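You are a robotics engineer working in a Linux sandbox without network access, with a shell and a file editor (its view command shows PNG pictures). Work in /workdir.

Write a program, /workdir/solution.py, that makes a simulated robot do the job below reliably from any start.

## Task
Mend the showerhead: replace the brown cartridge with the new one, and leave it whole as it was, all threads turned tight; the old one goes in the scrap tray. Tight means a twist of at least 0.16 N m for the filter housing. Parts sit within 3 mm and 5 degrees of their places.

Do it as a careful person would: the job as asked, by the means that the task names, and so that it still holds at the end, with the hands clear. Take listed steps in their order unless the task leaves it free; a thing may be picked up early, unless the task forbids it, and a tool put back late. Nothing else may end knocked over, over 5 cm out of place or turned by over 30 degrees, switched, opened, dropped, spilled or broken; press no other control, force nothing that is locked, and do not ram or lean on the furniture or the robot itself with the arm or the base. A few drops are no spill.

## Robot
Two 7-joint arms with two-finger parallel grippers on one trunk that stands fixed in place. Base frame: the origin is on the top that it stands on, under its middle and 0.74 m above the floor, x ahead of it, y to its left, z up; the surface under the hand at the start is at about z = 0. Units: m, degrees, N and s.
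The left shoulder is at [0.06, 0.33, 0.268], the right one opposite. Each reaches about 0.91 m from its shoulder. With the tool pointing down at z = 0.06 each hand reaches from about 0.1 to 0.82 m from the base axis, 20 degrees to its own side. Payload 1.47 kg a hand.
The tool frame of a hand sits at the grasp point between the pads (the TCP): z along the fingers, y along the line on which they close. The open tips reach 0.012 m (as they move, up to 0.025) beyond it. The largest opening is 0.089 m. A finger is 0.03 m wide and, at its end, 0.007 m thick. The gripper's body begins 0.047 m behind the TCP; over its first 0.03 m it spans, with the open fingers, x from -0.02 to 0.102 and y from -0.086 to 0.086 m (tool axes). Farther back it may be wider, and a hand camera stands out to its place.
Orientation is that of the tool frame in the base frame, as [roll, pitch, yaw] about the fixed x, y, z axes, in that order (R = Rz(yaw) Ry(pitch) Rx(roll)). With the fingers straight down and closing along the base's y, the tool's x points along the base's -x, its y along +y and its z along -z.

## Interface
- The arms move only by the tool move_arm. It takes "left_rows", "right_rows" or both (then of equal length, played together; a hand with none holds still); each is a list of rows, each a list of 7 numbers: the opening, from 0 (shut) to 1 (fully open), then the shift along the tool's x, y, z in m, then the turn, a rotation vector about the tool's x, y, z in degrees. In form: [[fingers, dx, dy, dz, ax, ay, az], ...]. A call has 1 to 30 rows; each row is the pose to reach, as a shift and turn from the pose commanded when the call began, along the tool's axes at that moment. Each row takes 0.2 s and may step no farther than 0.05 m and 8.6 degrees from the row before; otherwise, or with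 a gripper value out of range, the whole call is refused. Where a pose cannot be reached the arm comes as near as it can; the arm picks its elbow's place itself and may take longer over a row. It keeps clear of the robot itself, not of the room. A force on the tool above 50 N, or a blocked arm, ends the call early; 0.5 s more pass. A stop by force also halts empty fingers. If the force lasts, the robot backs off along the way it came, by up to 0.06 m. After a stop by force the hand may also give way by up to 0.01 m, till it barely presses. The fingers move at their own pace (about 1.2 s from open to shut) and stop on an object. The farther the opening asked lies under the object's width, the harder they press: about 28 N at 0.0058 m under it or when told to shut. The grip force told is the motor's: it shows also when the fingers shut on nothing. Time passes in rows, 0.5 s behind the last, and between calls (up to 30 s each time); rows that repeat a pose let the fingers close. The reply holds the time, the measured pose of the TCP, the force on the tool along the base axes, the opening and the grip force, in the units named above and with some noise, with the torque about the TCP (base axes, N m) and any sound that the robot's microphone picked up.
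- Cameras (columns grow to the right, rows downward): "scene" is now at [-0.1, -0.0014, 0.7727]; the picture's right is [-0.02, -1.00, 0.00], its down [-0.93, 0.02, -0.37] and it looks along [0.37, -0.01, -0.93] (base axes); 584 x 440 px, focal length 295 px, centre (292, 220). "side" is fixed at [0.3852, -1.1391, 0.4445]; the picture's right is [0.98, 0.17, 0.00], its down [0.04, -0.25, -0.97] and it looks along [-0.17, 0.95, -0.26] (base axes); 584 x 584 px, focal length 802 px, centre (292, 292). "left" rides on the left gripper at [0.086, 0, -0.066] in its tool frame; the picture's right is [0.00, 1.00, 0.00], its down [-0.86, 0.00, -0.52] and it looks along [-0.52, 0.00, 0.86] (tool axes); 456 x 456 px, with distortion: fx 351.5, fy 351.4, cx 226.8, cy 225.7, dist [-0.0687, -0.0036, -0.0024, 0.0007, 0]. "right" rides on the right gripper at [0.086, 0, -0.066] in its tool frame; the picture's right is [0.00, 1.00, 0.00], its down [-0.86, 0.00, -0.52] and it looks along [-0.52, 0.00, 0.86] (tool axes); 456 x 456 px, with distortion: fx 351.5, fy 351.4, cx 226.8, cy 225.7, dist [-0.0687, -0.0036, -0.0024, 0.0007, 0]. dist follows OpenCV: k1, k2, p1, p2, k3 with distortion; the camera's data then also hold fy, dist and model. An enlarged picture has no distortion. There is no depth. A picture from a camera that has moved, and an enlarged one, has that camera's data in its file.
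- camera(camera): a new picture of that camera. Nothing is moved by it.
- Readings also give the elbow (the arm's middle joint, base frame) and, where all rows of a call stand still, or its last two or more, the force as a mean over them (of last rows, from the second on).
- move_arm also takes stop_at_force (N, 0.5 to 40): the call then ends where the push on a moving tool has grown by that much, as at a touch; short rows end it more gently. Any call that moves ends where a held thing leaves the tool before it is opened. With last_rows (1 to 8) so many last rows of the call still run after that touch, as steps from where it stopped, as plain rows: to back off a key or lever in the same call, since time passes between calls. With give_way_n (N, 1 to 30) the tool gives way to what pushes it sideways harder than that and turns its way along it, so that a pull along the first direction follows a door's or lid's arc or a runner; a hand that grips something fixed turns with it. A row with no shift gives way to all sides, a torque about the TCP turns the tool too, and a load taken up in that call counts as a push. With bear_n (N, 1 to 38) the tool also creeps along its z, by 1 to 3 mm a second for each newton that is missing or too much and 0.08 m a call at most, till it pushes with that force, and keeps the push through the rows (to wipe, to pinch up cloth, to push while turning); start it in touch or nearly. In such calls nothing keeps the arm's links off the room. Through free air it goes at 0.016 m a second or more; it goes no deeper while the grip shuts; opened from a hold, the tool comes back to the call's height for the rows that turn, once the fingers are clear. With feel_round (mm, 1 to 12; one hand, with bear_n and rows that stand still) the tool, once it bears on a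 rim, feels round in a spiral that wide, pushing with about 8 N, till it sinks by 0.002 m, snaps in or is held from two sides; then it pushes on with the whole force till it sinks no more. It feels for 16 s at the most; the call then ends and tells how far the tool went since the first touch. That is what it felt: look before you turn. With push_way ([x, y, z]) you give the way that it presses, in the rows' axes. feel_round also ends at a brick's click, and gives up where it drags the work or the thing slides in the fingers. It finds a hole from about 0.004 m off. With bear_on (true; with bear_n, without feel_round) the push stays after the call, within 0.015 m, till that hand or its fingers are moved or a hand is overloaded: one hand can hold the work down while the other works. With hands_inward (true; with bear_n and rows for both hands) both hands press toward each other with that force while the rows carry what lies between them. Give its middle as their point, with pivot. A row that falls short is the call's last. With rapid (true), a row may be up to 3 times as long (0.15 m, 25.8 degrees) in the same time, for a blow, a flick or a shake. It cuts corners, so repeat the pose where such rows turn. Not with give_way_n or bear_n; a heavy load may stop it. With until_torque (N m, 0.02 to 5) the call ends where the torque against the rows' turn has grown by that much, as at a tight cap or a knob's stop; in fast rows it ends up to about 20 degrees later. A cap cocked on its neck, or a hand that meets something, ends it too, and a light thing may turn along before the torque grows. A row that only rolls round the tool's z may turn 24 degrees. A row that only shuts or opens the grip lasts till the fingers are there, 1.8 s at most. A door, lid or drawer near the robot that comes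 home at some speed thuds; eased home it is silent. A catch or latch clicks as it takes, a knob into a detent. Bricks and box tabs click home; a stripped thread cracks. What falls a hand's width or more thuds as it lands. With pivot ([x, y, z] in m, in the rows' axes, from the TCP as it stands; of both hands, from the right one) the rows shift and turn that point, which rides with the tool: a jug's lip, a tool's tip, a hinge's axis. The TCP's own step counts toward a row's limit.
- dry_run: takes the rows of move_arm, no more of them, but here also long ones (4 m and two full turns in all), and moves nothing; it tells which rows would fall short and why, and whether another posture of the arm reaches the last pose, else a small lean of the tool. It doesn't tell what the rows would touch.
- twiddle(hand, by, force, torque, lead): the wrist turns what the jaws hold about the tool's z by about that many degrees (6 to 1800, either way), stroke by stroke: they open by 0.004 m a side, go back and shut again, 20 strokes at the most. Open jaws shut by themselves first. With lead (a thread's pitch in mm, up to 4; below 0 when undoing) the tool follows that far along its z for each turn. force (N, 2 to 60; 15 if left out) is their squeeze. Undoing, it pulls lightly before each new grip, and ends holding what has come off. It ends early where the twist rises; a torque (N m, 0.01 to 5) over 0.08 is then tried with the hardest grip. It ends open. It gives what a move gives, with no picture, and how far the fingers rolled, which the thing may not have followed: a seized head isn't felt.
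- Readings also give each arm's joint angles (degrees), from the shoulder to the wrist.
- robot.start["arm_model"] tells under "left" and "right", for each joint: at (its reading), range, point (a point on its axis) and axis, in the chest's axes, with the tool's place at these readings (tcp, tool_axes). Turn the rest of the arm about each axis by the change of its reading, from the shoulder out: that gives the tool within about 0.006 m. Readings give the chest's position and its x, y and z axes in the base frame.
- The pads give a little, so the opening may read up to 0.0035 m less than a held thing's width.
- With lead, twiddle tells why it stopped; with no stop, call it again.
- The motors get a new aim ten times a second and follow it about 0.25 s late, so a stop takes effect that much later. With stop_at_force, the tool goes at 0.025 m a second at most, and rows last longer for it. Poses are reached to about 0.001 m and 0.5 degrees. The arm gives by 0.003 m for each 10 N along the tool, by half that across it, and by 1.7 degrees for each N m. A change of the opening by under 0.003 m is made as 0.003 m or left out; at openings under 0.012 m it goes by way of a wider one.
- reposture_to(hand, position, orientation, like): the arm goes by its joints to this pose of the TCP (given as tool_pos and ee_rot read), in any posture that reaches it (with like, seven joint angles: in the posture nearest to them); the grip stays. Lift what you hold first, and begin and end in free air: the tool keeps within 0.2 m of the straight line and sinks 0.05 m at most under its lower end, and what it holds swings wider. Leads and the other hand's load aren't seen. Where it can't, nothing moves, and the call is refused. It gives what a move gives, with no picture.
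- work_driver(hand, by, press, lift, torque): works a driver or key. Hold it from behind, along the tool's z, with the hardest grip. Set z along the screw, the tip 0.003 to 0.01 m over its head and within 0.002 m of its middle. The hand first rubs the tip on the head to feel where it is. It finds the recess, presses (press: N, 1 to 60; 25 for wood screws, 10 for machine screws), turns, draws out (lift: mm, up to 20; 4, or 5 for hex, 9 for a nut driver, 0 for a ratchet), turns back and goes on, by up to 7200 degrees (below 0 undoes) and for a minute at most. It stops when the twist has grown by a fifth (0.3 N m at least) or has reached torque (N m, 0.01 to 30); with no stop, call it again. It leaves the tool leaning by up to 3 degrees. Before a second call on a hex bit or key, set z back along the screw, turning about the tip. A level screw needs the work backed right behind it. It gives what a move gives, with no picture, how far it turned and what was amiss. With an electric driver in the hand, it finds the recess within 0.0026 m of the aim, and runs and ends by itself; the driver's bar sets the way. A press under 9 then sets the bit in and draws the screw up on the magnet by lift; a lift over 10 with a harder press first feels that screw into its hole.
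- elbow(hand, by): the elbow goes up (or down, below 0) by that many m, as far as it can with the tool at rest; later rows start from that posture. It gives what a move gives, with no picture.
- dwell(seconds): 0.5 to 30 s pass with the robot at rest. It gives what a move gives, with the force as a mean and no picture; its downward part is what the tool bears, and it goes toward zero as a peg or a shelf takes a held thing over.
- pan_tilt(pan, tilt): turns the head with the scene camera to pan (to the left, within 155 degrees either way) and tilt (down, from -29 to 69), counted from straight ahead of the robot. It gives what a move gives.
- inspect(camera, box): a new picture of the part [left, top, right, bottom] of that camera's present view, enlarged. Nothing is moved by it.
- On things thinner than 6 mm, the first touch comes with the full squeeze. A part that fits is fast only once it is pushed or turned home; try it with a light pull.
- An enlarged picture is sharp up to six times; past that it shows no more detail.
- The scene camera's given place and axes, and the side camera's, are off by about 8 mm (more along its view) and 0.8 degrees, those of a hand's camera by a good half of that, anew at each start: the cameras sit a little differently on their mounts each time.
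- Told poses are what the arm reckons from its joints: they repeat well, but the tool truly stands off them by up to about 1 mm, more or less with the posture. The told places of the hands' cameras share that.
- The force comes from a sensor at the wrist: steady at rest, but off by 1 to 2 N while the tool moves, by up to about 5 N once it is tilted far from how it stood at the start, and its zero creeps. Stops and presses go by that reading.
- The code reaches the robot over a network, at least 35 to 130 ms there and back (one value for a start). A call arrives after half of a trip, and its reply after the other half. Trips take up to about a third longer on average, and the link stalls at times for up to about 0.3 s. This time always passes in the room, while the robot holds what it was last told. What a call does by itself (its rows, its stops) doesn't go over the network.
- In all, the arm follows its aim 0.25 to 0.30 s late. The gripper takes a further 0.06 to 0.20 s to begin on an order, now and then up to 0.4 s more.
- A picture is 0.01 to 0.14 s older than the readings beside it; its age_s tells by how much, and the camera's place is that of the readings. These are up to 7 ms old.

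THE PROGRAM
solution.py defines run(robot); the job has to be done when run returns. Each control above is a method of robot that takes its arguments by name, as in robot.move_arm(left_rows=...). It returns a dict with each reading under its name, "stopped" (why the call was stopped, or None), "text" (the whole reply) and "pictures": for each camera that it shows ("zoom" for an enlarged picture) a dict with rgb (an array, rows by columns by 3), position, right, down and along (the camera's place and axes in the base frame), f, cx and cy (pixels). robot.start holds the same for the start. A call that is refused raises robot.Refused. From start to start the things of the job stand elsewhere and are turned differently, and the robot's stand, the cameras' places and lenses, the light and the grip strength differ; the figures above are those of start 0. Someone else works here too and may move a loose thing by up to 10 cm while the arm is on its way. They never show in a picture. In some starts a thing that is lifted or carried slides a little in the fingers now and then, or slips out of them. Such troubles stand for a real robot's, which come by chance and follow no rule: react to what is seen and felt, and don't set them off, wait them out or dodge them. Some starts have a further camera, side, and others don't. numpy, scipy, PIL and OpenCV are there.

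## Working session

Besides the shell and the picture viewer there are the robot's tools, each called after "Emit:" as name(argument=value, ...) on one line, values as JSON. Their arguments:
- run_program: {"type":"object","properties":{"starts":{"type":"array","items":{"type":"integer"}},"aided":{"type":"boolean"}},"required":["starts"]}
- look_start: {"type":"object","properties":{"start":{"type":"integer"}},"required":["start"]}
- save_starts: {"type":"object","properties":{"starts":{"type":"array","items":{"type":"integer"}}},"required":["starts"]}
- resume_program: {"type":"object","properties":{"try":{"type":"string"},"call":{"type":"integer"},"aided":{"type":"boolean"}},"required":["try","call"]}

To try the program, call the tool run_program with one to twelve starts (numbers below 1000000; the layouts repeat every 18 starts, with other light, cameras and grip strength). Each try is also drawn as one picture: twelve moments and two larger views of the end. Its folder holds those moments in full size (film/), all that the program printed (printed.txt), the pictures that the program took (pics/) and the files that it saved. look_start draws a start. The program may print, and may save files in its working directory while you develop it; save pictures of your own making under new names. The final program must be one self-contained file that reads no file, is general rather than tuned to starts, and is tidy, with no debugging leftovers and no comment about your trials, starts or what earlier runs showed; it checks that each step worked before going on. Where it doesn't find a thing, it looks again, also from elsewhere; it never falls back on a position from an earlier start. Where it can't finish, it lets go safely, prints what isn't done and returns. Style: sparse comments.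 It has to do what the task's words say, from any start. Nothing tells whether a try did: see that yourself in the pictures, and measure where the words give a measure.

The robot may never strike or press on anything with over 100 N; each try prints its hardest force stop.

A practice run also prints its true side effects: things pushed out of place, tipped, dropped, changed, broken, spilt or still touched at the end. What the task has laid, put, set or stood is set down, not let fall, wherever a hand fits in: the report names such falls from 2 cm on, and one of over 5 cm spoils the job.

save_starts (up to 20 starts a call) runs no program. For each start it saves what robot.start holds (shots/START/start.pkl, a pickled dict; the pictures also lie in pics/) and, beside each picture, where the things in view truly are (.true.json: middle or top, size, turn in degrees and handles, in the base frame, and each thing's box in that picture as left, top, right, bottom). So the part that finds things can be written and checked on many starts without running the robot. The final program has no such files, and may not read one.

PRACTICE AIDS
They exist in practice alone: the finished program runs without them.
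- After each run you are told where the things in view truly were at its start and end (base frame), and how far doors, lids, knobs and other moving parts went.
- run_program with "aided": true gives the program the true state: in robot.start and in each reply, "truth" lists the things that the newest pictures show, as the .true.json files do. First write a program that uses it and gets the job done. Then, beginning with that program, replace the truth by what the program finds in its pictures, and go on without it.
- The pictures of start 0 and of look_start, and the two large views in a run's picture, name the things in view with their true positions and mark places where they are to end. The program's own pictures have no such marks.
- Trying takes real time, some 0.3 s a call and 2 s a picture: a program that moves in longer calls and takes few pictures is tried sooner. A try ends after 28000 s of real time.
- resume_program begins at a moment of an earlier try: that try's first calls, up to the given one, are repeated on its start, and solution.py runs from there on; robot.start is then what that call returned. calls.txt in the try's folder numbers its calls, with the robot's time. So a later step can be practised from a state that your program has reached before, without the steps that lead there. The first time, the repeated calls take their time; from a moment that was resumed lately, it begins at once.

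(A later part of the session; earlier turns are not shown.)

```bash
cd /workdir && cat src/b_view.py src/c_parts.py
```

```text
# ---------------------------------------------------------------- seeing

class View:
    """A picture with its camera's place, and what of it the robot hides."""

    def __init__(self, name, picture):
        self.name = name
        self.lens = np.array([[picture["f"], 0, picture["cx"]], [0, picture.get("fy", picture["f"]), picture["cy"]], [0, 0, 1]])
        self.place = np.array(picture["position"], float)
        self.axes = np.array([picture["right"], picture["down"], picture["along"]], float)
        self.rgb = np.asarray(picture["rgb"], np.float32)
        if picture.get("dist") is not None:
            self.rgb = cv2.undistort(self.rgb, self.lens, np.array(picture["dist"], float))
        logs = np.log(cv2.GaussianBlur(self.rgb, (0, 0), 1.2) + 6)
        red, green, blue = np.moveaxis(logs, -1, 0)
        self.tone = np.dstack([blue - red, 2 * green - red - blue, logs.mean(-1)])
        self.hidden = np.zeros(red.shape, np.float32)
        self.tint = self.table = None

    def project(self, points):
        p = (points - self.place) @ (self.lens @ self.axes).T
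        depth = p[..., 2]
        return np.where(depth[..., None] > 0.02, p[..., :2] / np.maximum(depth, 0.02)[..., None], -1e4), depth

    def sample(self, image, points, outside=0.0):
        pixels = self.project(points)[0].reshape(-1, 2).astype(np.float32)
        padded = np.resize(pixels, (len(pixels) // 1000 + 1, 1000, 2))
        values = cv2.remap(image, padded, None, cv2.INTER_LINEAR, borderValue=(outside,) * 4)
        return values.reshape(-1, *image.shape[2:])[:len(pixels)].reshape(points.shape[:-1] + image.shape[2:])

    def hide(self, balls):
        for (u, v), depth, radius in zip(*self.project(balls[:, :3]), balls[:, 3]):
            if depth > 0.07:
                cv2.circle(self.hidden, (int(u), int(v)), int(self.lens[0, 0] * radius / depth), 1, -1)

    def shows(self, points):
        return self.sample(self.hidden, points, 1.0) < 0.5

    def tones(self, cells):
        points = at_height(cells, 0)
        return self.sample(self.tone, points)[self.shows(points)]

    def mark_table(self, tone):
        """Mark the pixels that have the table's tone; tint is each pixel's difference from it."""
        self.tint = self.tone - np.float32(tone)
        glare = np.clip((cv2.GaussianBlur(self.rgb[..., 0], (0, 0), 1.2) - 220) / 20, 0, 1)
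        self.tint[..., 0] -= glare * np.maximum(self.tint[..., 0] + 0.28, 0)
        alike = (length(self.tint[..., :2]) < 0.11) & (self.tint[..., 2] > -0.8) & (self.tint[..., 2] < 0.55)
        self.table = cv2.morphologyEx(np.float32(alike), cv2.MORPH_OPEN, np.ones((3, 3)))


FINGER_EDGES = np.concatenate([np.linspace(a, b, count) * [1, side, 1] for side in (1, -1) for a, b, count in (
    ((.01, .0445, .0114), (-.01, .0445, .0114), 8), ((-.0148, .0445, .0074), (-.0148, .0445, -.007), 10),
    ((.0151, .047, .0107), (.0151, .05, .0107), 4), ((.0151, .0516, .0087), (.0151, .0516, .003), 5))])


class Mount:
    """How a hand's camera truly sits, found from the outline of the open fingers in its pictures."""

    def __init__(self, arm):
        self.arm, self.masks, self.error = arm, [], np.zeros(6)

    @staticmethod
    def seated(view, error):
        view = copy.copy(view)
        view.place = view.place + 0.0045 * error[:3] @ view.axes
        view.axes = Rotation.from_rotvec(0.45 * error[3:], degrees=True).as_matrix() @ view.axes
        return view

    def correct(self, view):
        light = view.rgb.max(-1)
        blobs = ndimage.label(light < 0.6 * np.median(light))[0]
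        corners = np.concatenate([blobs[-30:, 5:20], blobs[-30:, -20:-5]])
        fingers = np.isin(blobs, corners[corners > 0])
        view.hidden = cv2.dilate(np.float32(fingers), np.ones((7, 7)))
        if self.arm.read("finger_gap") > OPENING - 0.0007 and len(self.masks) < 8:
            self.masks.append(fingers)
            inside = np.mean(self.masks, 0) > 0.7
            away = ndimage.distance_transform_edt(~inside) - ndimage.distance_transform_edt(inside)
            away = ndimage.gaussian_filter(away - 0.5 * np.sign(away), 1)
            edges = self.arm.place + FINGER_EDGES @ self.arm.turn.T

            def misfit(error, noise):
                pixels = self.seated(view, error).project(edges)[0]
                return np.concatenate([ndimage.map_coordinates(away, pixels.T[::-1], order=1, mode="nearest") / noise, error])

            self.error = np.zeros(6)
            for noise in (5, 0.7):
                self.error = least_squares(misfit, self.error, args=(noise,), loss="cauchy", f_scale=2.5).x
        return self.seated(view, self.error)


CELL, TALLEST = 0.01, 0.28
GRID = patch([0, 0], 1.1, CELL)
LEVELS = np.arange(0, 0.42, CELL)


def lookup(field, places):
    return ndimage.map_coordinates(field, np.moveaxis((places - GRID[0, 0]) / CELL, -1, 0), order=1, mode="nearest")


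class Room:
    """The table, the walls round it and how high the unknown things on it may be."""

    def __init__(self, views):
        self.bound = np.full(GRID.shape[:2], TALLEST)
        self.top = length(GRID) < 1.1
        for view in views:
            self.carve(view)
        labels, _ = ndimage.label(ndimage.binary_opening(self.bound == 0, iterations=2))
        sizes = np.bincount(labels.ravel())
        centre, size, angle = cv2.minAreaRect(np.float32(GRID[(labels > 0) & (sizes[labels] > 0.05 * sizes[1:].max())]))
        if size[0] < size[1]:
            size, angle = size[::-1], angle + 90
        self.normals = heading(angle + np.array([90, 270, 0, 180]))
        self.edges = self.normals @ centre + np.repeat(size[::-1], 2) / 2 + CELL
        beyond = GRID @ self.normals.T - self.edges
        self.top = (beyond < 0).all(-1)
        # The floor, unlike the wall, is strongly tinted; it lies beyond the open one of the long edges.
        tints = []
        for edge in (0, 1):
            strip = at_height(GRID[(abs(beyond[..., edge] - 0.1) < 0.05) & (beyond[..., 2:] < -0.2).all(-1)], 0)
            seen = np.concatenate([length(v.sample(v.tint, strip)[v.shows(strip), :2]) for v in views])
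            tints.append(np.median(seen) if len(seen) else 0)
        self.front = int(np.argmax(tints))
        self.walls = self.edges + [0, 0, 0.04, 0.04]
        self.walls[self.front] += 0.4
        self.apron = (beyond[..., self.front] > -0.03) & (beyond[..., 2:] < 0).all(-1)
        self.clear([(place, radius + 0.01) for place, radius in FEET])

    def carve(self, view):
        """Whatever lies before a pixel of bare table is air."""
        berth = 11 if view.name == "scene" else 7
        bare = cv2.erode(view.table * (1 - view.hidden), np.ones((berth, berth)), borderValue=0)
        cells = self.top & (self.bound > 0)
        points = at_height(GRID[cells][:, None], LEVELS[LEVELS < TALLEST])
        air = view.sample(bare, points) > 0.9
        self.bound[cells] = np.minimum(self.bound[cells], np.where(air, points[..., 2], TALLEST).min(1))

    def clear(self, circles=()):
        """Leave known things (place, radius) out of the map, and work out the distances to the rest."""
        for place, radius in circles:
            self.bound[length(GRID - place) < radius + 0.02] = 0
        height = np.where(self.apron, 0, np.where(self.top, self.bound, TALLEST))
        height[~ndimage.binary_opening(height > 0, np.ones((2, 2)))] = 0
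        self.height = ndimage.grey_closing(height, 3)
        self.distance = ndimage.distance_transform_edt(LEVELS >= self.height[..., None] - 1e-6, CELL) - CELL / 2
        self.space = ndimage.distance_transform_edt(self.top & (self.height == 0), CELL)

    def gaps(self, balls):
        """The gap from each ball to the unknown things, the walls and the shelf over the table."""
        x, y, z, radius = np.moveaxis(balls, -1, 0)
        index = [(x - GRID[0, 0, 0]) / CELL, (y - GRID[0, 0, 1]) / CELL, z / CELL]
        things = ndimage.map_coordinates(self.distance, index, order=1, mode="nearest") + np.maximum(z - LEVELS[-1], 0)
        walls = self.walls - balls[..., :2] @ self.normals.T
        back = walls[..., 1 - self.front]
        shelf = np.hypot(np.maximum(back - 0.15, 0), np.maximum(np.where(back < 0.08, 0.57, 0.63) - z, 0))
        return np.minimum(np.minimum(things, shelf), walls.min(-1)) - radius


# ---------------------------------------------------------------- the parts

PALE, GREEN, BROWN, RED = (-2, 0, 1), (0, 1.5, 0), (-0.6, 0.8, 0), (-0.3, -0.8, 0)


class Part:
    """An upright round part. Its paint weighs a pixel's tint so that the part stands out from the table.

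    tiers are its (radius, top) steps, rims the heights of its near and far outline, hold the TCP's height over its foot.
    """

    def __init__(self, name, paint, tiers, rims, hold=0.0, width=0.0, squeeze=0.0, seat=0.0, proud=0.0, push=3.0):
        self.name, self.paint, self.tiers, self.rims = name, np.float32(paint), tiers, rims
        self.radius, self.height = tiers[0][0], tiers[-1][1]
        self.hold, self.width, self.squeeze, self.seat, self.proud, self.push = hold, width, squeeze, seat, proud, push
        self.stand(None)

    def stand(self, where):
        """Note that the part is on another part, at a place on the table, or nowhere that is known."""
        self.base, self.spot = (where, None) if isinstance(where, Part) else (None, where)
        self.foot = self.foot_on(where)

    def foot_on(self, where):
        return self.seat if isinstance(where, Head) else where.seat if isinstance(where, Tray) else 0.0

    @property
    def place(self):
        return self.base.place if self.base else self.spot

    def balls(self, place, foot):
        heights = np.arange(0.012, self.height + 0.005, 0.02)
        radii = np.array([[next((r for r, top in self.tiers if top > z), self.tiers[-1][0])] for z in heights])
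        centres = at_height(place[..., None, :], np.asarray(foot)[..., None] + heights)
        return np.concatenate([centres, np.broadcast_to(radii, centres.shape[:-1] + (1,))], -1)

    def contrast(self, view, places, width, count):
        """For each place: the step in paint across the outline at points round it, the paint outside, what shows."""
        out = heading(np.arange(count) * 360 / count)
        away = unit(places - view.place[:2]) @ out.T
        z = self.foot + np.where(away < 0, *self.rims)
        inner, outer = (at_height(places[..., None, :] + out * (self.radius + d), z) for d in (-width, width))
        paint = view.tint @ self.paint
        within, without = view.sample(paint, inner), view.sample(paint, outer)
        return within - without, without, view.shows(inner) & view.shows(outer), away

    def match(self, view, places):
        """How well the part would fit at each place, from 0 to 1, and the share of it that would show."""
        step, without, shown, _ = self.contrast(view, places, 0.005, 24)
        fits = np.clip(step * 3, 0, 1) * np.clip(1.6 - 3 * without, 0, 1) * shown
        return fits.sum(-1) / np.maximum(shown.sum(-1), 10), shown.mean(-1)

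    def measure(self, view, place):
        """The exact place near a rough one."""
        pixel = length(at_height(place, self.foot + self.rims[1]) - view.place) / view.lens[0, 0]
        for reach, step, width in ((0.007, 0.001, 2.5 * pixel), (0.0018, 0.0002, pixel)):
            places = patch(place, reach, step)
            edge, _, shown, _ = self.contrast(view, places, width, 72)
            score = (np.sqrt(np.clip(edge, 0, 0.6)) * shown.all((0, 1))).sum(-1)
            place = places[np.unravel_index(score.argmax(), score.shape)]
        return place


class Head(Part):
    """The spray head, told by the rim of its disc; what stands on it hides the far side."""

    def contrast(self, view, places, width, count):
        step, without, shown, away = super().contrast(view, places, width, count)
        return step, without, shown & (away < 0.7), away


class Tray(Part):
    def match(self, view, places):
        spread = patch([0, 0], 0.075, 0.015)
        points = at_height(places[..., None, :] + spread[length(spread) < 0.08], 0.015)
        shown = view.shows(points)
        red = np.clip(view.sample(view.tint @ self.paint, points) * 3 - 1.2, 0, 1) * shown
        return 1.15 * red.sum(-1) / np.maximum(shown.sum(-1), 45), shown.mean(-1)

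    def measure(self, view, place):
        places = patch(place, 0.04, 0.005)
        fit = self.match(view, places)[0]
        return places[fit > 0.93 * fit.max()].mean(0)


class Grasp:
    """How a part sits in a hand: the TCP's height over its foot, the hand's tilt and how far it is drawn back."""

    def __init__(self, part, hold, tilt=0.0, back=0.0):
        self.part, self.hold, self.tilt, self.back = part, hold, tilt, back

    def pose(self, place, foot, yaw):
        return pose_at(place, foot + self.hold, yaw, self.tilt, self.back)

    def place(self, pose):
        return pose[..., :2] - self.back * heading(pose[..., 3])

    def balls(self, pose):
        return self.part.balls(self.place(pose), pose[..., 2] - self.hold)


def place_of(where):
    return where.place if isinstance(where, Part) else where
```

```bash
cd /workdir && cat src/d_plan.py
```

```text
# ---------------------------------------------------------------- planning

HOVER = 0.19
YAWS = np.arange(0, 360, 12.0)
FORK_TILT, PULL_TILT = 45.0, 15.0
FORK_PATH = ((0.09, 0.16), (0.05, 0.078), (0.014, 0.0425))


class Ways:
    """Straight moves of one arm, traced from many postures at once. Those that meet something drop out."""

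    def __init__(self, planner, arm, q, pose, ease):
        self.planner, self.arm = planner, arm
        self.trail, self.stops, self.ease = q[:, None], pose[:, None], ease

    def __len__(self):
        return len(self.ease)

    def __getitem__(self, index):
        ways = copy.copy(self)
        ways.trail, ways.stops, ways.ease = self.trail[index], self.stops[index], self.ease[index]
        return ways

    @property
    def pose(self):
        return self.stops[:, -1]

    @property
    def yaw(self):
        return self.stops[:, -1, 3]

    @property
    def cost(self):
        moves = 1.5 * length(self.trail[:, 0] - self.arm.q) + length(np.diff(self.trail, axis=1)).sum(1)
        return moves / 500 - 60 * np.minimum(self.ease, 0.03)

    def best(self, count=1):
        """The cheapest ways, leaving out those that are much alike."""
        order = np.argsort(self.cost)
        kinds = np.column_stack([self.trail[order, 0] // 30, self.stops[order, 0, 3] // 6])
        return self[order[np.sort(np.unique(kinds, axis=0, return_index=True)[1])[:count]]]

    def to(self, goal, at=(), held=None):
        """Trace on to the goal poses; the parts at the given places are meant to be met."""
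        if not len(self):
            return self
        ways = self[np.arange(len(self))]
        q, steps = ways.trail[:, -1].copy(), []
        for pose in between(ways.pose, goal, 0.025, 12):
            live = np.flatnonzero(ways.ease > 0)
            if len(live):
                moved = self.arm.follow(q[live], pose[live])
                ease = self.planner.ease(self.arm, moved, at, held.balls(pose[live]) if held else None)
                smooth = (abs(moved - q[live]).max(-1) < 22) & (length(self.arm.tool(moved)[0] - pose[live, :3]) < 0.001)
                q[live], ways.ease[live] = moved, np.where(smooth, np.minimum(ways.ease[live], ease), -1)
            steps.append(q.copy())
        ways.trail = np.concatenate([ways.trail, np.stack(steps, 1)], 1)
        ways.stops = np.concatenate([ways.stops, goal[:, None]], 1)
        return ways[ways.ease > 0]

    def level(self, z, at=(), held=None):
        return self.to(self.pose * [1, 1, 0, 1, 1] + [0, 0, z, 0, 0], at, held)


def cheapest(options):
    return min((ways.best() for ways in options if ways), key=lambda way: way.cost[0], default=None)


class Planner:
    """Finds postures and ways that keep clear of the robot, the room and the parts."""

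    def __init__(self, arms, room, parts):
        self.arms, self.room, self.parts = arms, room, parts
        self.random = np.random.default_rng(0)
        self.shunned, self.reserved = [], None
        self.stock = {arm: self.airy_postures(arm) for arm in arms}

    def other(self, arm):
        return self.arms[arm is self.arms[0]]

    def airy_postures(self, arm):
        way, reach, z, yaw, tilt = self.random.uniform([-180, 0.2, 0.22, 0, -35], [180, 0.6, 0.42, 360, 25], (4000, 5)).T
        poses = np.column_stack([arm.shoulder[:2] + heading(way) * reach[:, None], z, yaw, tilt])
        q = arm.postures(poses, 24)[0]
        q = self.random.permutation(q[(arm.slack(q) > 18) & (arm.frames(q)[1][3][:, 2] > 0.3)])[:12000]
        return q[self.margin(arm, q) > 0.01][:2500]

    def posts(self, without=()):
        """The parts that stand about, as (place, radius, top)."""
        return [(part.place, radius, part.foot + top) for part in self.parts for radius, top in part.tiers
                if part.place is not None and all(length(part.place - place) > 0.02 for place in without)]

    def space(self, places, without=()):
        """How far the bare table reaches round each place."""
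        gaps = [length(places - place) - radius for place, radius, *_ in self.posts(without) + FEET]
        return np.min([lookup(self.room.space, places), *gaps], 0)

    def margin(self, arm, q, at=(), load=None):
        """By how much the postures are clearer than they need be, the other arm's moving links aside."""
        balls = arm.balls(q)
        moving, far, near = (balls[..., links, :] for links in (arm.link >= 2, arm.link >= 5, arm.link <= 2))
        own = length(far[..., None, :3] - near[..., None, :, :3]) - far[..., None, 3] - near[..., None, :, 3]
        gaps = [own.min(-1) - 0.018, gap_to(moving, TRUNK_BERTH) - 0.008,
                4 * (moving[..., :-FINGER_BALLS, 2] - moving[..., :-FINGER_BALLS, 3] - 0.008),
                self.room.gaps(balls[..., arm.link == 1, :]) + 0.01,
                length(moving[..., :3] - self.other(arm).shoulder - [0, 0, 0.04]) - moving[..., 3] - 0.085]
        if load is not None:
            gaps.append(gap_to(load, TRUNK) - 0.015)
            moving = np.concatenate([moving, load], -2)
        gaps.append(self.room.gaps(moving) - 0.01)
        for place, radius, top in self.posts(at):
            aside, above = length(moving[..., :2] - place) - radius, moving[..., 2] - top
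            gaps.append(np.hypot(np.maximum(aside, 0), np.maximum(above, 0)) - moving[..., 3] - 0.006)
        return np.concatenate(gaps, -1).min(-1)

    def ease(self, arm, q, at=(), load=None):
        return np.minimum(self.margin(arm, q, at, load), 0.002 * (arm.slack(q) - 12))

    def clearance(self, arm, q):
        return np.minimum(self.margin(arm, q), gap_to(arm.balls(q), self.other(arm).body).min(-1) - 0.022)

    def starts(self, arm, poses, at=()):
        q, index = arm.postures(poses, 12)
        ways = Ways(self, arm, q, poses[index], self.ease(arm, q, at) if len(q) else np.zeros(0))
        for failed in self.shunned:
            ways.ease[length(q - failed) < 25] = -1
        return ways[ways.ease > 0]

    def here(self, arm):
        return Ways(self, arm, arm.q[None], arm.pose[None], np.ones(1))

    def spots(self, part, cost):
        """Free places on the table for the part, the cheapest first and no two close together."""
        places = GRID[::2, ::2].reshape(-1, 2)
        space = self.space(places, [] if part.place is None or part.base else [part.place]) - part.radius
        places, space = places[space > 0.03], space[space > 0.03]
        if self.reserved is not None:
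            space = np.minimum(space, gap_to(part.balls(places, np.zeros(len(places))), self.reserved).min(-1) + 0.01)
        cost = np.where(space > 0.03, cost(places) - 4 * np.minimum(space, 0.07), np.inf)
        while cost.min() < np.inf:
            place = places[cost.argmin()]
            cost[length(places - place) < 0.05] = np.inf
            yield place

    def carry(self, ways, held, where):
        """From the grasp on: lift the part clear, take it over, set it down and leave."""
        if not ways:
            return None
        part, source, goal = held.part, held.place(ways.pose[0]), place_of(where)
        foot = part.foot_on(where)
        below = [other.foot + other.height for other in self.parts if other.place is not None and part not in (other, other.base)
                 and min(length(other.place - source), length(other.place - goal)) < 0.02]
        clear = max(below, default=0) + 0.015
        ends = np.unique(self.starts(ways.arm, held.pose(goal, foot, YAWS[::2]), [goal]).yaw)
        across = (goal - source)[::-1] * [-1, 1]
        found = None
        for rise, bend in itertools.product((0, 0.05, 0.1), (0, 0.3, -0.3, 0.6, -0.6)) if len(ends) else ():
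            if not bend:
                lifted = ways.level(clear + rise + held.hold, [source], held).best(60)
            index, end = np.nonzero(abs(wrap(ends - lifted.yaw[:, None])) < 150)
            trial = lifted[index]
            over = held.pose(goal, clear + rise, trial.yaw + wrap(ends[end] - trial.yaw))
            trial = trial.to((trial.pose + over) / 2 + [*bend * across, 0, 0, 0], [source, goal], held)
            if trial:
                trial = trial.to(held.pose(goal, clear + rise, 2 * trial.yaw - trial.stops[:, -2, 3]), [source, goal], held)
            found = cheapest([found, trial.best(30).level(foot + held.hold, [goal], held).level(HOVER, [goal])])
            if found and found.ease[0] > 0.7 * min(ways.ease.max(), 0.012):
                break
        if found:
            found.held, found.where = held, where
        return found

    def grasps(self, part):
        """Ways down to the part as (grasp, ways): upright, and with a lean where it stands on the table."""
        helds = [Grasp(part, part.hold + 0.0001 * tilt, tilt) for tilt in ([0] if isinstance(part.base, Head) else [0, 20])]
        return [(held, self.descend(self.starts(arm, pose_at(part.place, HOVER, YAWS, held.tilt)), held))
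                for held in helds for arm in self.arms]

    @staticmethod
    def descend(ways, held):
        return ways.to(held.pose(held.part.place, held.part.foot, ways.yaw), [held.part.place])

    def direct(self, grasps, where):
        way = None
        for upright in (True, False):
            if upright or not isinstance(where, Head) and not (way and way.ease[0] > 0.008):
                way = cheapest([way] + [self.carry(ways, held, where) for held, ways in grasps if upright == (held.tilt == 0)])
        return way

    def transfer(self, part, grasps, where):
        """A way to take the part where it belongs, or to a place from which it gets there. None asks for any free place."""
        source = next((held.place(ways.pose[0]) for held, ways in grasps if ways), None)
        if source is None:
            return None
        best = None if where is None else self.direct(grasps, where)
        worth = best.ease[0] + 0.008 if best else 0
        goal = source if where is None else place_of(where)
        spots = self.spots(part, lambda places: length(places - source) + 1.5 * length(places - goal))
        for tried, spot in enumerate(itertools.islice(spots, 25)):
            if worth > 0.012 or best and tried > 5:
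                break
            way = self.direct(grasps, spot) if length(spot - source) > 0.03 else None
            if way and way.ease[0] > worth:
                onward = way
                if where is not None:
                    before = part.base or part.spot
                    part.stand(spot)
                    onward = self.direct(self.grasps(part), where)
                    part.stand(before)
                if onward and onward.ease[0] > worth:
                    best, worth = way, min(way.ease[0], onward.ease[0])
        return best

    @staticmethod
    def stroke(options, place):
        """Down round the housing, the longest turn to the left that is easy, and up again."""
        options, found = [ways.to(pose_at(place, 0.084, ways.yaw), [place]) for ways in options], None
        for span in (150, 120, 90, 60, 40):
            way = cheapest(ways.to(ways.pose + [0, 0, 0, span, 0], [place]).level(HOVER, [place]) for ways in options)
            if way and (not found or way.ease[0] > found.ease[0] + 0.003):
                found, way.span = way, span
            if found and found.ease[0] > 0.01:
                break
        return found

    def turning(self, place):
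        return self.stroke([self.starts(arm, pose_at(place, HOVER, YAWS), [place]) for arm in self.arms], place)

    def fork(self, ways, place):
        """Down at a slant, so that the fingers lie on the disc on both sides of the collar."""
        for back, z in FORK_PATH[1:]:
            ways = ways.to(pose_at(place, z, ways.yaw, FORK_TILT, back), [place])
        return ways

    @staticmethod
    def pair(forks, pulls):
        """The best of the ways to hold down and to pull that face each other and leave the arms apart."""
        i, j = np.nonzero(abs(wrap(forks.yaw[:, None] - pulls.yaw - 180)) < 15)
        order = np.argsort(forks.cost[i] + pulls.cost[j])[:500]
        forks, pulls = forks[i[order]], pulls[j[order]]
        hands = (forks.arm.link[:, None] == 6) & (pulls.arm.link == 6)
        for first, second in itertools.product((0, -1), repeat=2) if forks else ():
            a, b = forks.arm.balls(forks.trail[:, first])[:, :, None], pulls.arm.balls(pulls.trail[:, second])[:, None]
            gaps = np.where(hands, 1, length(a[..., :3] - b[..., :3]) - a[..., 3] - b[..., 3]).min((1, 2))
            forks.ease = np.minimum(forks.ease, gaps - 0.022)
        if forks and forks.ease.max() > 0:
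            forks.ease = pulls.ease = np.minimum(forks.ease, pulls.ease)
            best = [np.argmin(np.where(forks.ease > 0, forks.cost + pulls.cost, np.inf))]
            return forks[best], pulls[best]
        return None

    def pincer(self, held):
        """Ways for one hand to hold the head down while the other pulls the cartridge."""
        place, (back, z), pairs = held.part.place, FORK_PATH[0], []
        for holder, puller in itertools.permutations(self.arms):
            forks = self.fork(self.starts(holder, pose_at(place, z, YAWS, FORK_TILT, back), [place]), place)
            if forks:
                pulls = self.descend(self.starts(puller, held.pose(place, HOVER - held.hold, YAWS), [place]), held)
                pairs.append(pulls and self.pair(forks.best(150), pulls.best(150)))
        return min(filter(None, pairs), key=lambda pair: pair[0].cost[0] + pair[1].cost[0], default=None)

    def route(self, arm, goal):
        """Postures by which the empty hand gets to the goal, in straight lines of the joints."""
        ends = np.array([arm.q, goal])
        stock = self.stock[arm]
        stock = stock[np.argsort(length(stock[:, None] - ends).sum(1))]
        stock = np.concatenate([stock[:300], self.random.permutation(stock[300:])[:200]])
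        strewn = np.concatenate([np.linspace(*ends, 300), np.repeat(ends, 100, 0)]) + self.random.normal(0, 16, (500, 7))
        nodes = np.concatenate([stock, strewn[arm.slack(strewn) > 14]])
        nodes = np.concatenate([ends, nodes[self.clearance(arm, nodes) > 0.02]])
        cost = (length(nodes[:, None] - nodes) + 1) ** 1.2 + 150
        least, sound = self.clearance(arm, ends) - 0.003, set()
        for _ in range(700):
            before = dijkstra(cost, indices=1, return_predecessors=True)[1]
            if before[0] < 0:
                break
            way = [0]
            while way[-1] != 1:
                way.append(before[way[-1]])
            for leg in zip(way, way[1:]):
                if leg not in sound:
                    a, b = nodes[list(leg)]
                    q = np.linspace(a, b, 2 + int(abs(b - a).max() / 3))
                    needed = np.minimum((least + 0.0002 * length(q[:, None] - ends)).min(1), 0.015)
                    if (self.clearance(arm, q) < needed).any():
                        cost[leg] = cost[leg[::-1]] = 0
                        break
                    sound.add(leg)
            else:
                return nodes[way]
        return None

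    def travel(self, arm, goal):
        way = self.route(arm, goal)
        if way is None:
            return False
        for a, b in zip(way, way[1:]):
            for q in np.linspace(a, b, 2 + int(abs(b - a).max() / 35))[1:]:
                arm.repose(q)
        return True

    def make_way(self, arm, postures, berth=0.05):
        """Take the other arm out of the space that this one needs in the postures."""
        other = self.other(arm)
        needed = arm.balls(postures[np.linspace(0, len(postures) - 1, 10).astype(int)]).reshape(-1, 4)
        if gap_to(other.body, needed).min() > berth:
            return
        stock = self.random.permutation(self.stock[other])[:700]
        stock = stock[self.clearance(other, stock) > 0.02]
        gaps = np.concatenate([gap_to(other.balls(some), needed).min(-1) for some in np.array_split(stock, 4)])
        order = np.argsort(length(stock - other.q) - 3000 * np.minimum(gaps, berth + 0.06))
        if not any(gaps[i] > 0.025 and self.travel(other, stock[i]) for i in order[:5]):
            raise Trouble(f"the {other.side} arm could not make way")

    def begin(self, way, together=False):
        """Bring a hand to the start of a way; together leaves the other hand where it is, if that can be."""
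        arm, start = way.arm, way.trail[0, 0]
        if not together:
            self.make_way(arm, way.trail[0])
        if length(start - arm.q) > 12 and not self.travel(arm, start):
            self.make_way(arm, np.concatenate([np.linspace(arm.q, start, len(way.trail[0])), way.trail[0]]), 0.1)
            if not self.travel(arm, start):
                raise Trouble(f"the {arm.side} arm found no route")
        arm.reach(way.stops[0, 0])
```

```bash
cd /workdir && cat src/e_bench.py src/f_job.py
```

```text
# ---------------------------------------------------------------- finding and moving things

class Bench:
    """The robot at its table: finds the parts and moves them about."""

    def __init__(self, robot, parts):
        self.parts, readings = parts, dict(robot.start)
        self.arms = [Arm(robot, readings, side) for side in ("left", "right")]
        self.call = self.arms[0].call
        self.mounts = {arm.side: Mount(arm) for arm in self.arms}
        for side, mount in self.mounts.items():
            mount.correct(View(side, robot.start["pictures"][side]))
        self.tones, self.room, self.planner = {}, None, None

    def shoot(self, camera):
        view = View(camera, self.call("camera", camera=camera)["pictures"][camera])
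        if camera in self.mounts:
            view = self.mounts[camera].correct(view)
        view.hide(np.concatenate([TRUNK] + [arm.body for arm in self.arms]))
        return view

    def look(self, camera):
        view = self.shoot(camera)
        tones = view.tones(GRID[self.planner.space(GRID) > 0.015])
        if len(tones) > 40:
            self.tones[camera] = np.median(tones, 0)
        view.mark_table(self.tones.get(camera, self.tones["scene"]))
        return view

    def survey(self, wanted):
        """Map the table with the head's camera and the hands' ones, and find the wanted parts."""
        views = []
        for pan in (75, 150, -150, -75, 0):
            self.call("pan_tilt", pan=pan, tilt=69)
            views.append(self.shoot("scene"))
        near = GRID[(abs(GRID - [0.1, 0]) < [0.12, 0.3]).all(-1)]
        self.tones["scene"] = np.median(np.concatenate([view.tones(near) for view in views]), 0)
        for view in views:
            view.mark_table(self.tones["scene"])
        self.room = Room(views)
        self.planner = Planner(self.arms, self.room, self.parts)
        for arm in self.arms:
            self.rise(arm, 0.325)
        for count, view in enumerate(self.scout(self.room.top & (abs(GRID - [0.2, 0]) < [0.26, 0.68]).all(-1), 14), 1):
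            views.append(view)
            self.room.carve(view)
            self.room.clear()
            if count >= 7 and all(part.place is not None or self.locate(part, views, 0.8) for part in wanted):
                break
        for part in wanted:
            if part.place is None and not self.locate(part, views, 0.25):
                raise Trouble(f"the {part.name} was not found")
        self.room.clear([(part.place, part.radius) for part in wanted])

    def rise(self, arm, z):
        """Lift a hand straight up as far as that brings it nearer to nothing."""
        q, top, least = arm.q, arm.pose, min(self.planner.clearance(arm, arm.q), 0.01) - 0.002
        for pose in between(arm.pose, np.maximum(arm.pose, [-9, -9, z, -np.inf, -90]), 0.02, 8):
            q = arm.follow(q, pose)
            if self.planner.clearance(arm, q) < least or arm.slack(q) < 10:
                break
            top = pose
        arm.go(top)

    def scout(self, zone, count):
        """Pictures of a zone of the grid, each from the place where a free hand sees the most that is new."""
        zone = zone & (np.indices(zone.shape) % 3 == 0).all(0)
        cells, unseen, eyes = at_height(GRID[zone], 0.02), np.ones(zone.sum()), [np.full(3, 9.0)]
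        for _ in range(count):
            options = []
            for arm in (arm for arm in self.arms if not arm.held):
                q = self.planner.stock[arm]
                q = q[np.argsort(length(q - arm.q))[:900]]
                q = q[self.planner.clearance(arm, q) > 0.022][:400]
                place, turn = arm.tool(q)
                eye = place + turn @ CAMERA
                rays = cells - eye[:, None]
                right, down, along = np.moveaxis(unit(rays) @ turn @ CAMERA_AXES.T, -1, 0)
                seen = (np.maximum(abs(right), abs(down)) < 0.58 * along) & ((down < 0.1 * along) | (abs(right) < 0.3 * along))
                for ball in TRUNK[::2]:
                    ahead = (ball[:3] - eye)[:, None]
                    nearest = np.clip((unit(rays) * ahead).sum(-1), 0, length(rays))
                    seen &= length(unit(rays) * nearest[..., None] - ahead) > ball[3] + 0.01
                worth = seen * unit(rays)[..., 2] ** 2
                gain = worth @ (unseen * np.where(self.room.height[zone] > 0, 2.5, 1)) / (1 + length(q - arm.q) / 500)
                gain *= np.minimum(length(eye[:, None] - eyes).min(1) / 0.15, 1)
                options += [(gain[i], arm, q[i], worth[i]) for i in np.argsort(-gain)[:3]]
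            for _, arm, q, worth in sorted(options, key=lambda option: -option[0]):
                if self.planner.travel(arm, q):
                    view = self.look(arm.side)
                    eyes.append(view.place)
                    unseen *= 1 - 0.8 * worth
                    yield view
                    break

    def locate(self, part, views, needed=0.2, near=None, reach=0.13):
        """Find a part on the table, near a place or among the unknown things. Tells whether the views agree on it."""
        places = patch([0, 0], 0.9, 0.004) if near is None else patch(near, reach, 0.004)
        possible = lookup(np.float32(self.room.top), places) > 0.5
        if near is None:
            possible &= lookup(np.float32(ndimage.binary_dilation(self.room.bound > 0, iterations=4)), places) > 0.5
        for place, radius in FEET:
            possible &= length(places - place) > radius
        others = [other.balls(other.place, other.foot) for other in self.parts
                  if other.place is not None and part not in (other, other.base) and not isinstance(other, Tray)]
        total, looks = np.zeros(possible.shape), []
        for view in views:
            view = copy.copy(view)
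            view.hidden = view.hidden.copy()
            view.hide(np.concatenate(others + [np.zeros((0, 4))]))
            fit, shown = np.zeros((2, *possible.shape))
            fit[possible], shown[possible] = part.match(view, places[possible])
            weight = (shown > 0.35) * (0.3 if view.name == "scene" else 1)
            total += (ndimage.maximum_filter(fit, 7) - 0.5) * weight
            looks.append((view, ndimage.uniform_filter(fit, 2) * weight * np.sqrt(shown)))
        if total.max() < needed:
            return False
        if near is not None:
            # The top of a tall thing looks like a larger one farther off.
            doubt = 8 * np.minimum(length(places - near), 0.03) + 2.5 * length(places - views[-1].place[:2])
            total = np.where(total < needed, -9, total - doubt)
        around = length(places - places[np.unravel_index(total.argmax(), total.shape)]) < 0.03
        view, fit = max(looks, key=lambda look: look[1][around].max())
        part.stand(part.measure(view, places[around][fit[around].argmax()]))
        return True

    def search(self, part, near):
        """Look for a part that is not where it was, from one place after another."""
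        views = []
        for view in self.scout(self.room.top & (length(GRID - near) < 0.2), 8):
            views = views[-2:] + [view]
            if self.locate(part, views, 0.3, near, 0.25):
                return
        raise Trouble(f"the {part.name} was lost")

    def sight(self, arm, part):
        """Measure where the part is, or what it stands on. Tells whether that is still where it was."""
        part = part.base or part
        before = part.place
        if not self.locate(part, [self.look(arm.side)], near=before):
            self.search(part, before)
            return False
        return length(part.place - before) < 0.015

    def approach(self, part, plan, check):
        """Bring a hand over the part by the way that plan gives; check traces that way again from there."""
        for _ in range(6):
            way = plan()
            if not way:
                raise Trouble(f"no hand can get at the {part.name}")
            way.arm.grip(OPENING)
            self.planner.begin(way)
            if self.sight(way.arm, part):
                checked = check(way, self.planner.here(way.arm))
                if checked:
                    return checked
                self.planner.shunned.append(way.trail[0, 0])
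        raise Trouble(f"the hand did not get over the {part.name}")

    def holds(self, arm):
        return arm.read("grip_force") > 5 and abs(arm.read("finger_gap") - arm.held.part.width) < 0.004

    def fetch(self, part, where):
        """Take hold of the part with the hand that gets it furthest."""
        def check(way, here):
            return way if self.planner.descend(here, way.held) else None

        way = self.approach(part, lambda: self.planner.transfer(part, self.planner.grasps(part), where), check)
        arm, held = way.arm, way.held
        grasp = held.pose(part.place, part.foot, arm.pose[3])
        above = max(part.foot + part.height + 0.026, grasp[2] + 0.04, 0.13 * isinstance(part.base or part, Head))
        arm.reach(grasp + [0, 0, above - grasp[2], 0, 0])
        if not self.sight(arm, part):
            raise Trouble(f"the {part.name} has moved")
        grasp = held.pose(part.place, part.foot, arm.pose[3])
        arm.reach(grasp + [0, 0, above - grasp[2], 0, 0])
        if not arm.go(grasp, step=0.005, stop_at_force=6):
            raise Trouble(f"the hand met something at the {part.name}")
        arm.grip(part.squeeze)
        arm.held = held
        if not self.holds(arm):
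            arm.held = None
            raise Trouble(f"the fingers missed the {part.name}")
        return arm

    def deliver(self, arm, where):
        """Carry the held part toward where it belongs and set it down. Tells whether it is there now."""
        held, part = arm.held, arm.held.part
        for _ in range(5):
            way = self.planner.transfer(part, [(held, self.planner.here(arm))], where)
            if not way:
                raise Trouble(f"there is no way to carry the {part.name}")
            self.planner.make_way(arm, way.trail[0])
            if part.place is not None:
                self.lift(arm)
            for pose in way.stops[0, 1:4]:
                self.carry(arm, pose)
            if not isinstance(way.where, Part) or self.sight(arm, way.where):
                self.carry(arm, held.pose(place_of(way.where), arm.pose[2] - held.hold, arm.pose[3]))
                if self.set_down(arm, way.where):
                    return where is None or way.where is where
        raise Trouble(f"the {part.name} would not go to its place")

    def lift(self, arm):
        """Lift the part a little and feel that nothing else comes along."""
        part = arm.held.part
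        arm.shift(z=0.008, step=0.002)
        if not isinstance(part, Head) and arm.force[2] < -2.6:
            arm.shift(z=-0.008, step=0.002)
            self.release(arm)
            raise Stuck(f"the {part.name} is still fast")
        part.stand(None)

    def carry(self, arm, pose):
        try:
            arm.reach(pose, step=0.02)
        finally:
            if not self.holds(arm):
                part, arm.held = arm.held.part, None
                part.stand(arm.pose[:2].copy())
                raise Trouble(f"the {part.name} slipped out of the fingers")

    def set_down(self, arm, where):
        held, part = arm.held, arm.held.part
        over, z = arm.pose.copy(), part.foot_on(where) + held.hold
        on_head = isinstance(where, Head)
        landed = arm.land(z + on_head * part.proud, part.push if on_head else 3)
        print("landed", part.name, round(1000 * (landed - z), 1), arm.force.round(1))
        if not -0.005 < landed - z - on_head * part.proud < (0.003 if on_head else 0.015):
            self.carry(arm, over)
            return False
        arm.bear(1.5, z - 0.006)
        part.stand(where if isinstance(where, Part) else held.place(arm.pose))
        self.release(arm)
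        return True

    def release(self, arm):
        arm.held = None
        arm.grip(OPENING)
        arm.level(max(HOVER, arm.pose[2]), step=0.015)
        arm.tare()

    def bring(self, part, where):
        """Take a part onto another, to a place, or with None to any free place."""
        for _ in range(8):
            try:
                arm = next((arm for arm in self.arms if arm.held), None) or self.fetch(part, where)
                if self.deliver(arm, where):
                    return
            except Stuck:
                raise
            except Trouble as trouble:
                print(f"Trying again: {trouble}.")
                for arm in self.arms:
                    if not arm.held:
                        self.release(arm)
        raise Trouble(f"the {part.name} could not be moved")


# ---------------------------------------------------------------- the job

PITCH, THREAD, TIGHT = 0.003, 1150, 0.3


class Job(Bench):
    def __init__(self, robot):
        cartridge = dict(tiers=[(0.021, 0.054)], hold=0.056, width=0.041, seat=0.024)
        self.head = Head("spray head", PALE, [(0.055, 0.02), (0.029, 0.056)], (0.01, 0.01), hold=0.099, width=0.0575)
        self.housing = Part("filter housing", PALE, [(0.029, 0.087)], (0.066, 0.066), hold=0.055, width=0.0575,
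                            seat=0.044, proud=0.0095)
        self.vitamin = Part("vitamin cartridge", GREEN, [(0.021, 0.034)], (0, 0.023), hold=0.0265, width=0.041,
                            seat=0.072, squeeze=0.038)
        self.old = Part("brown cartridge", BROWN, rims=(0.048, 0.048), **cartridge)
        self.new = Part("new cartridge", PALE, rims=(0, 0.048), push=18, **cartridge)
        self.tray = Tray("scrap tray", RED, [(0.088, 0.022)], (0, 0), seat=0.004)
        for part in (self.housing, self.vitamin, self.old):
            part.stand(self.head)
        super().__init__(robot, [self.head, self.housing, self.vitamin, self.old, self.new, self.tray])
        self.pulling = Grasp(self.old, 0.0605, PULL_TILT, 0.006)
        self.home = self.top = None

    def steps(self):
        return [
            ("find the parts", lambda: self.survey([self.head, self.tray, self.new])),
            ("make room to work", self.make_room),
            ("take off the filter housing", self.take_off_housing),
            ("take off the strainer and the vitamin cartridge", lambda: self.bring(self.vitamin, None)),
            ("pull out the brown cartridge", self.pull_out),
            ("put the brown cartridge in the scrap tray", lambda: self.bring(self.old, self.tray)),
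            ("put in the new cartridge", lambda: self.bring(self.new, self.head)),
            ("press the new cartridge home", self.press_home),
            ("put back the vitamin cartridge and the strainer", lambda: self.bring(self.vitamin, self.head)),
            ("put on the filter housing", lambda: self.bring(self.housing, self.head)),
            ("screw the filter housing tight", self.screw_on),
            ("stand the showerhead in its place", self.put_back),
        ]

    def make_room(self):
        """Move the showerhead if the two hands cannot work on it where it stands."""
        head, planner = self.head, self.planner
        self.home, best = head.place, (0, None, None)
        grasps = planner.grasps(head)
        spots = planner.spots(head, lambda places: 2 * length(places - self.home))
        for tried, spot in enumerate(itertools.chain([self.home], itertools.islice(spots, 40))):
            if best[0] > 0.016 - 0.0005 * tried:
                break
            head.stand(spot)
            pair = planner.pincer(self.pulling)
            turn = pair and planner.turning(spot)
            head.stand(self.home)
            worth = min(pair[0].ease[0], turn.ease[0], turn.span / 6000) + 0.004 * (tried == 0) if turn else 0
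            if worth > best[0] and (tried == 0 or planner.direct(grasps, spot)):
                best = worth, spot, pair
        worth, spot, pair = best
        print("bench", self.home.round(3), spot, round(worth, 3), tried)
        if not pair:
            raise Trouble("there is no place where both hands can work")
        if spot is not self.home:
            self.bring(head, spot)
        planner.reserved = np.concatenate([way.arm.balls(way.trail[0, ::2]).reshape(-1, 4) for way in pair])

    def put_back(self):
        if length(self.head.place - self.home) > 0.02:
            self.bring(self.head, self.home)

    def over_housing(self):
        """Bring a hand round the housing. Gives it, with the two yaws between which it can turn."""
        way = self.approach(self.head, lambda: self.planner.turning(self.head.place),
                            lambda _, here: self.planner.stroke([here], self.head.place))
        arm = way.arm
        arm.reach(pose_at(self.head.place, 0.16, arm.pose[3]))
        if not self.sight(arm, self.head):
            raise Trouble("the showerhead has moved")
        arm.reach(pose_at(self.head.place, 0.16, arm.pose[3]))
        arm.grip(0.074)
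        if not arm.level(0.101, step=0.005, stop_at_force=6):
            raise Trouble("the hand met something at the filter housing")
        return arm, arm.pose[3], arm.pose[3] + way.span

    def regrip(self, arm, yaw, z, palm=0.0):
        """Open, roll to the yaw and take the housing again; with palm, bear down on its top first and give its height."""
        arm.grip(0.072)
        arm.go(pose_at(self.head.place, z, arm.pose[3]))
        arm.shift(yaw=yaw - arm.pose[3], turn=20)
        arm.tare()
        top = arm.land(0.084, palm) + PALM if palm else None
        if abs(arm.grip(0) - self.housing.width) > 0.004:
            raise Trouble("the fingers missed the filter housing")
        return top

    @staticmethod
    def twist(arm):
        return float(arm.read("ft_torque")[2])

    def unscrew(self):
        """The palm presses the loose head on the table while the thread is broken free; after that it turns lightly."""
        arm, first, last = self.over_housing()
        self.regrip(arm, min(first + 90, last), 0.101)
        for press in (20, 28, 35, 35):
            top = self.regrip(arm, first, 0.101, press)
            self.top = self.top or top
            rest = self.twist(arm)
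            arm.shift(yaw=min(last - first, 50), turn=4)
            print("break", round(top, 4), round(self.twist(arm) - rest, 2), arm.force.round(1))
            loose = abs(self.twist(arm) - rest) < 0.17
            arm.bear(2, 0)
            if loose:
                break
        else:
            raise Trouble("the filter housing would not come loose")
        for _ in range(math.ceil((THREAD - (top - self.top) / PITCH * 360) / (last - first))):
            self.regrip(arm, first, 0.101)
            arm.shift(yaw=last - first, turn=15)
        self.release(arm)

    def take_off_housing(self):
        for _ in range(3):
            self.unscrew()
            self.housing.foot += self.housing.proud
            try:
                return self.bring(self.housing, None)
            except Stuck:
                self.housing.stand(self.head)
        raise Trouble("the filter housing stays on its thread")

    def pull_out(self):
        """One hand's fingers lie on the disc and hold it down while the other hand pulls."""
        planner, head, held = self.planner, self.head, self.pulling
        for _ in range(5):
            pair = planner.pincer(held)
            if not pair:
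                raise Trouble("the two hands cannot get at the brown cartridge")
            (fork, pull), (holder, puller) = pair, (way.arm for way in pair)
            for arm in self.arms:
                arm.grip(OPENING)
            planner.begin(pull)
            if not self.sight(puller, head):
                continue
            planner.begin(fork, together=True)
            if length(puller.pose[:3] - pull.stops[0, 0, :3]) > 0.02 or not self.sight(puller, head):
                continue
            fork = planner.fork(planner.here(holder), head.place)
            if fork and planner.descend(planner.here(puller), held):
                break
            planner.shunned += [way.trail[0, 0] for way in pair]
        else:
            raise Trouble("the two hands did not get to the brown cartridge")
        away, slant, down = fork.stops[0]
        holder.grip(0.07)
        puller.grip(0.06)
        holder.reach(slant)
        holder.go(down + [0, 0, 0.008, 0, 0], step=0.005, stop_at_force=6)
        landed = holder.land(down[2], 7)
        print("fork", round(landed, 4), holder.force.round(1))
        grasp = held.pose(head.place, self.old.seat, puller.pose[3])
        puller.reach(grasp + [0, 0, 0.03, 0, 0])
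        puller.go(grasp, step=0.005, stop_at_force=8)
        print("gap", puller.grip(0), puller.force.round(1))
        puller.held = held
        puller.shift(z=0.01, step=0.002)
        print("pull", puller.force.round(1), holder.force.round(1))
        puller.shift(z=0.04, step=0.004)
        print("pulled", puller.force.round(1), holder.force.round(1), puller.read("finger_gap"))
        self.old.stand(None)
        self.carry(puller, grasp + [0, 0, 0.08, 0, 0])
        holder.level(down[2] + 0.008)
        holder.go(slant)
        holder.go(away)
        planner.reserved = None

    def press_home(self):
        """Push on the cartridge with the shut fingertips; their height tells whether it is seated."""
        def plan(options):
            return cheapest(ways.to(pose_at(self.head.place, 0.1, ways.yaw), [self.head.place]) for ways in options)

        arm = self.approach(self.head, lambda: plan(self.planner.starts(arm, pose_at(self.head.place, HOVER, YAWS)) for arm in self.arms),
                            lambda _, here: plan([here])).arm
        arm.grip(0)
        arm.reach(pose_at(self.head.place, 0.15, arm.pose[3]))
        landed = arm.land(0.103, 20)
        print("home", round(landed, 4), arm.force.round(1))
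        arm.level(0.13)
        self.release(arm)

    def screw_on(self):
        arm, first, last = self.over_housing()
        for _ in range(math.ceil((THREAD + 500) / (last - first))):
            self.regrip(arm, last, 0.101)
            arm.bear(7, 0.09)
            if not arm.shift(z=-PITCH * (last - first) / 360, yaw=first - last, until_torque=0.1):
                break
        print("snug", _, round(last - arm.pose[3]), self.twist(arm))
        for _ in range(3):
            top = self.regrip(arm, last, 0.101, 18)
            rest = self.twist(arm)
            while abs(self.twist(arm) - rest) < TIGHT and arm.pose[3] > max(first, last - 75):
                arm.shift(yaw=-3)
            twist = abs(self.twist(arm) - rest)
            print("tight", round(1000 * (top - self.top), 1), round(last - arm.pose[3]), round(twist, 2), arm.force.round(1))
            if twist >= TIGHT:
                break
        arm.bear(2, 0)
        self.release(arm)


def run(robot):
    job = Job(robot)
    steps = job.steps()
    for index, (name, step) in enumerate(steps):
        try:
            step()
        except Trouble as trouble:
            print(f"Stopped: {trouble}. Not done: {'; '.join(name for name, _ in steps[index:])}.")
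            return
    for arm in job.arms:
        job.rise(arm, 0.28)
```

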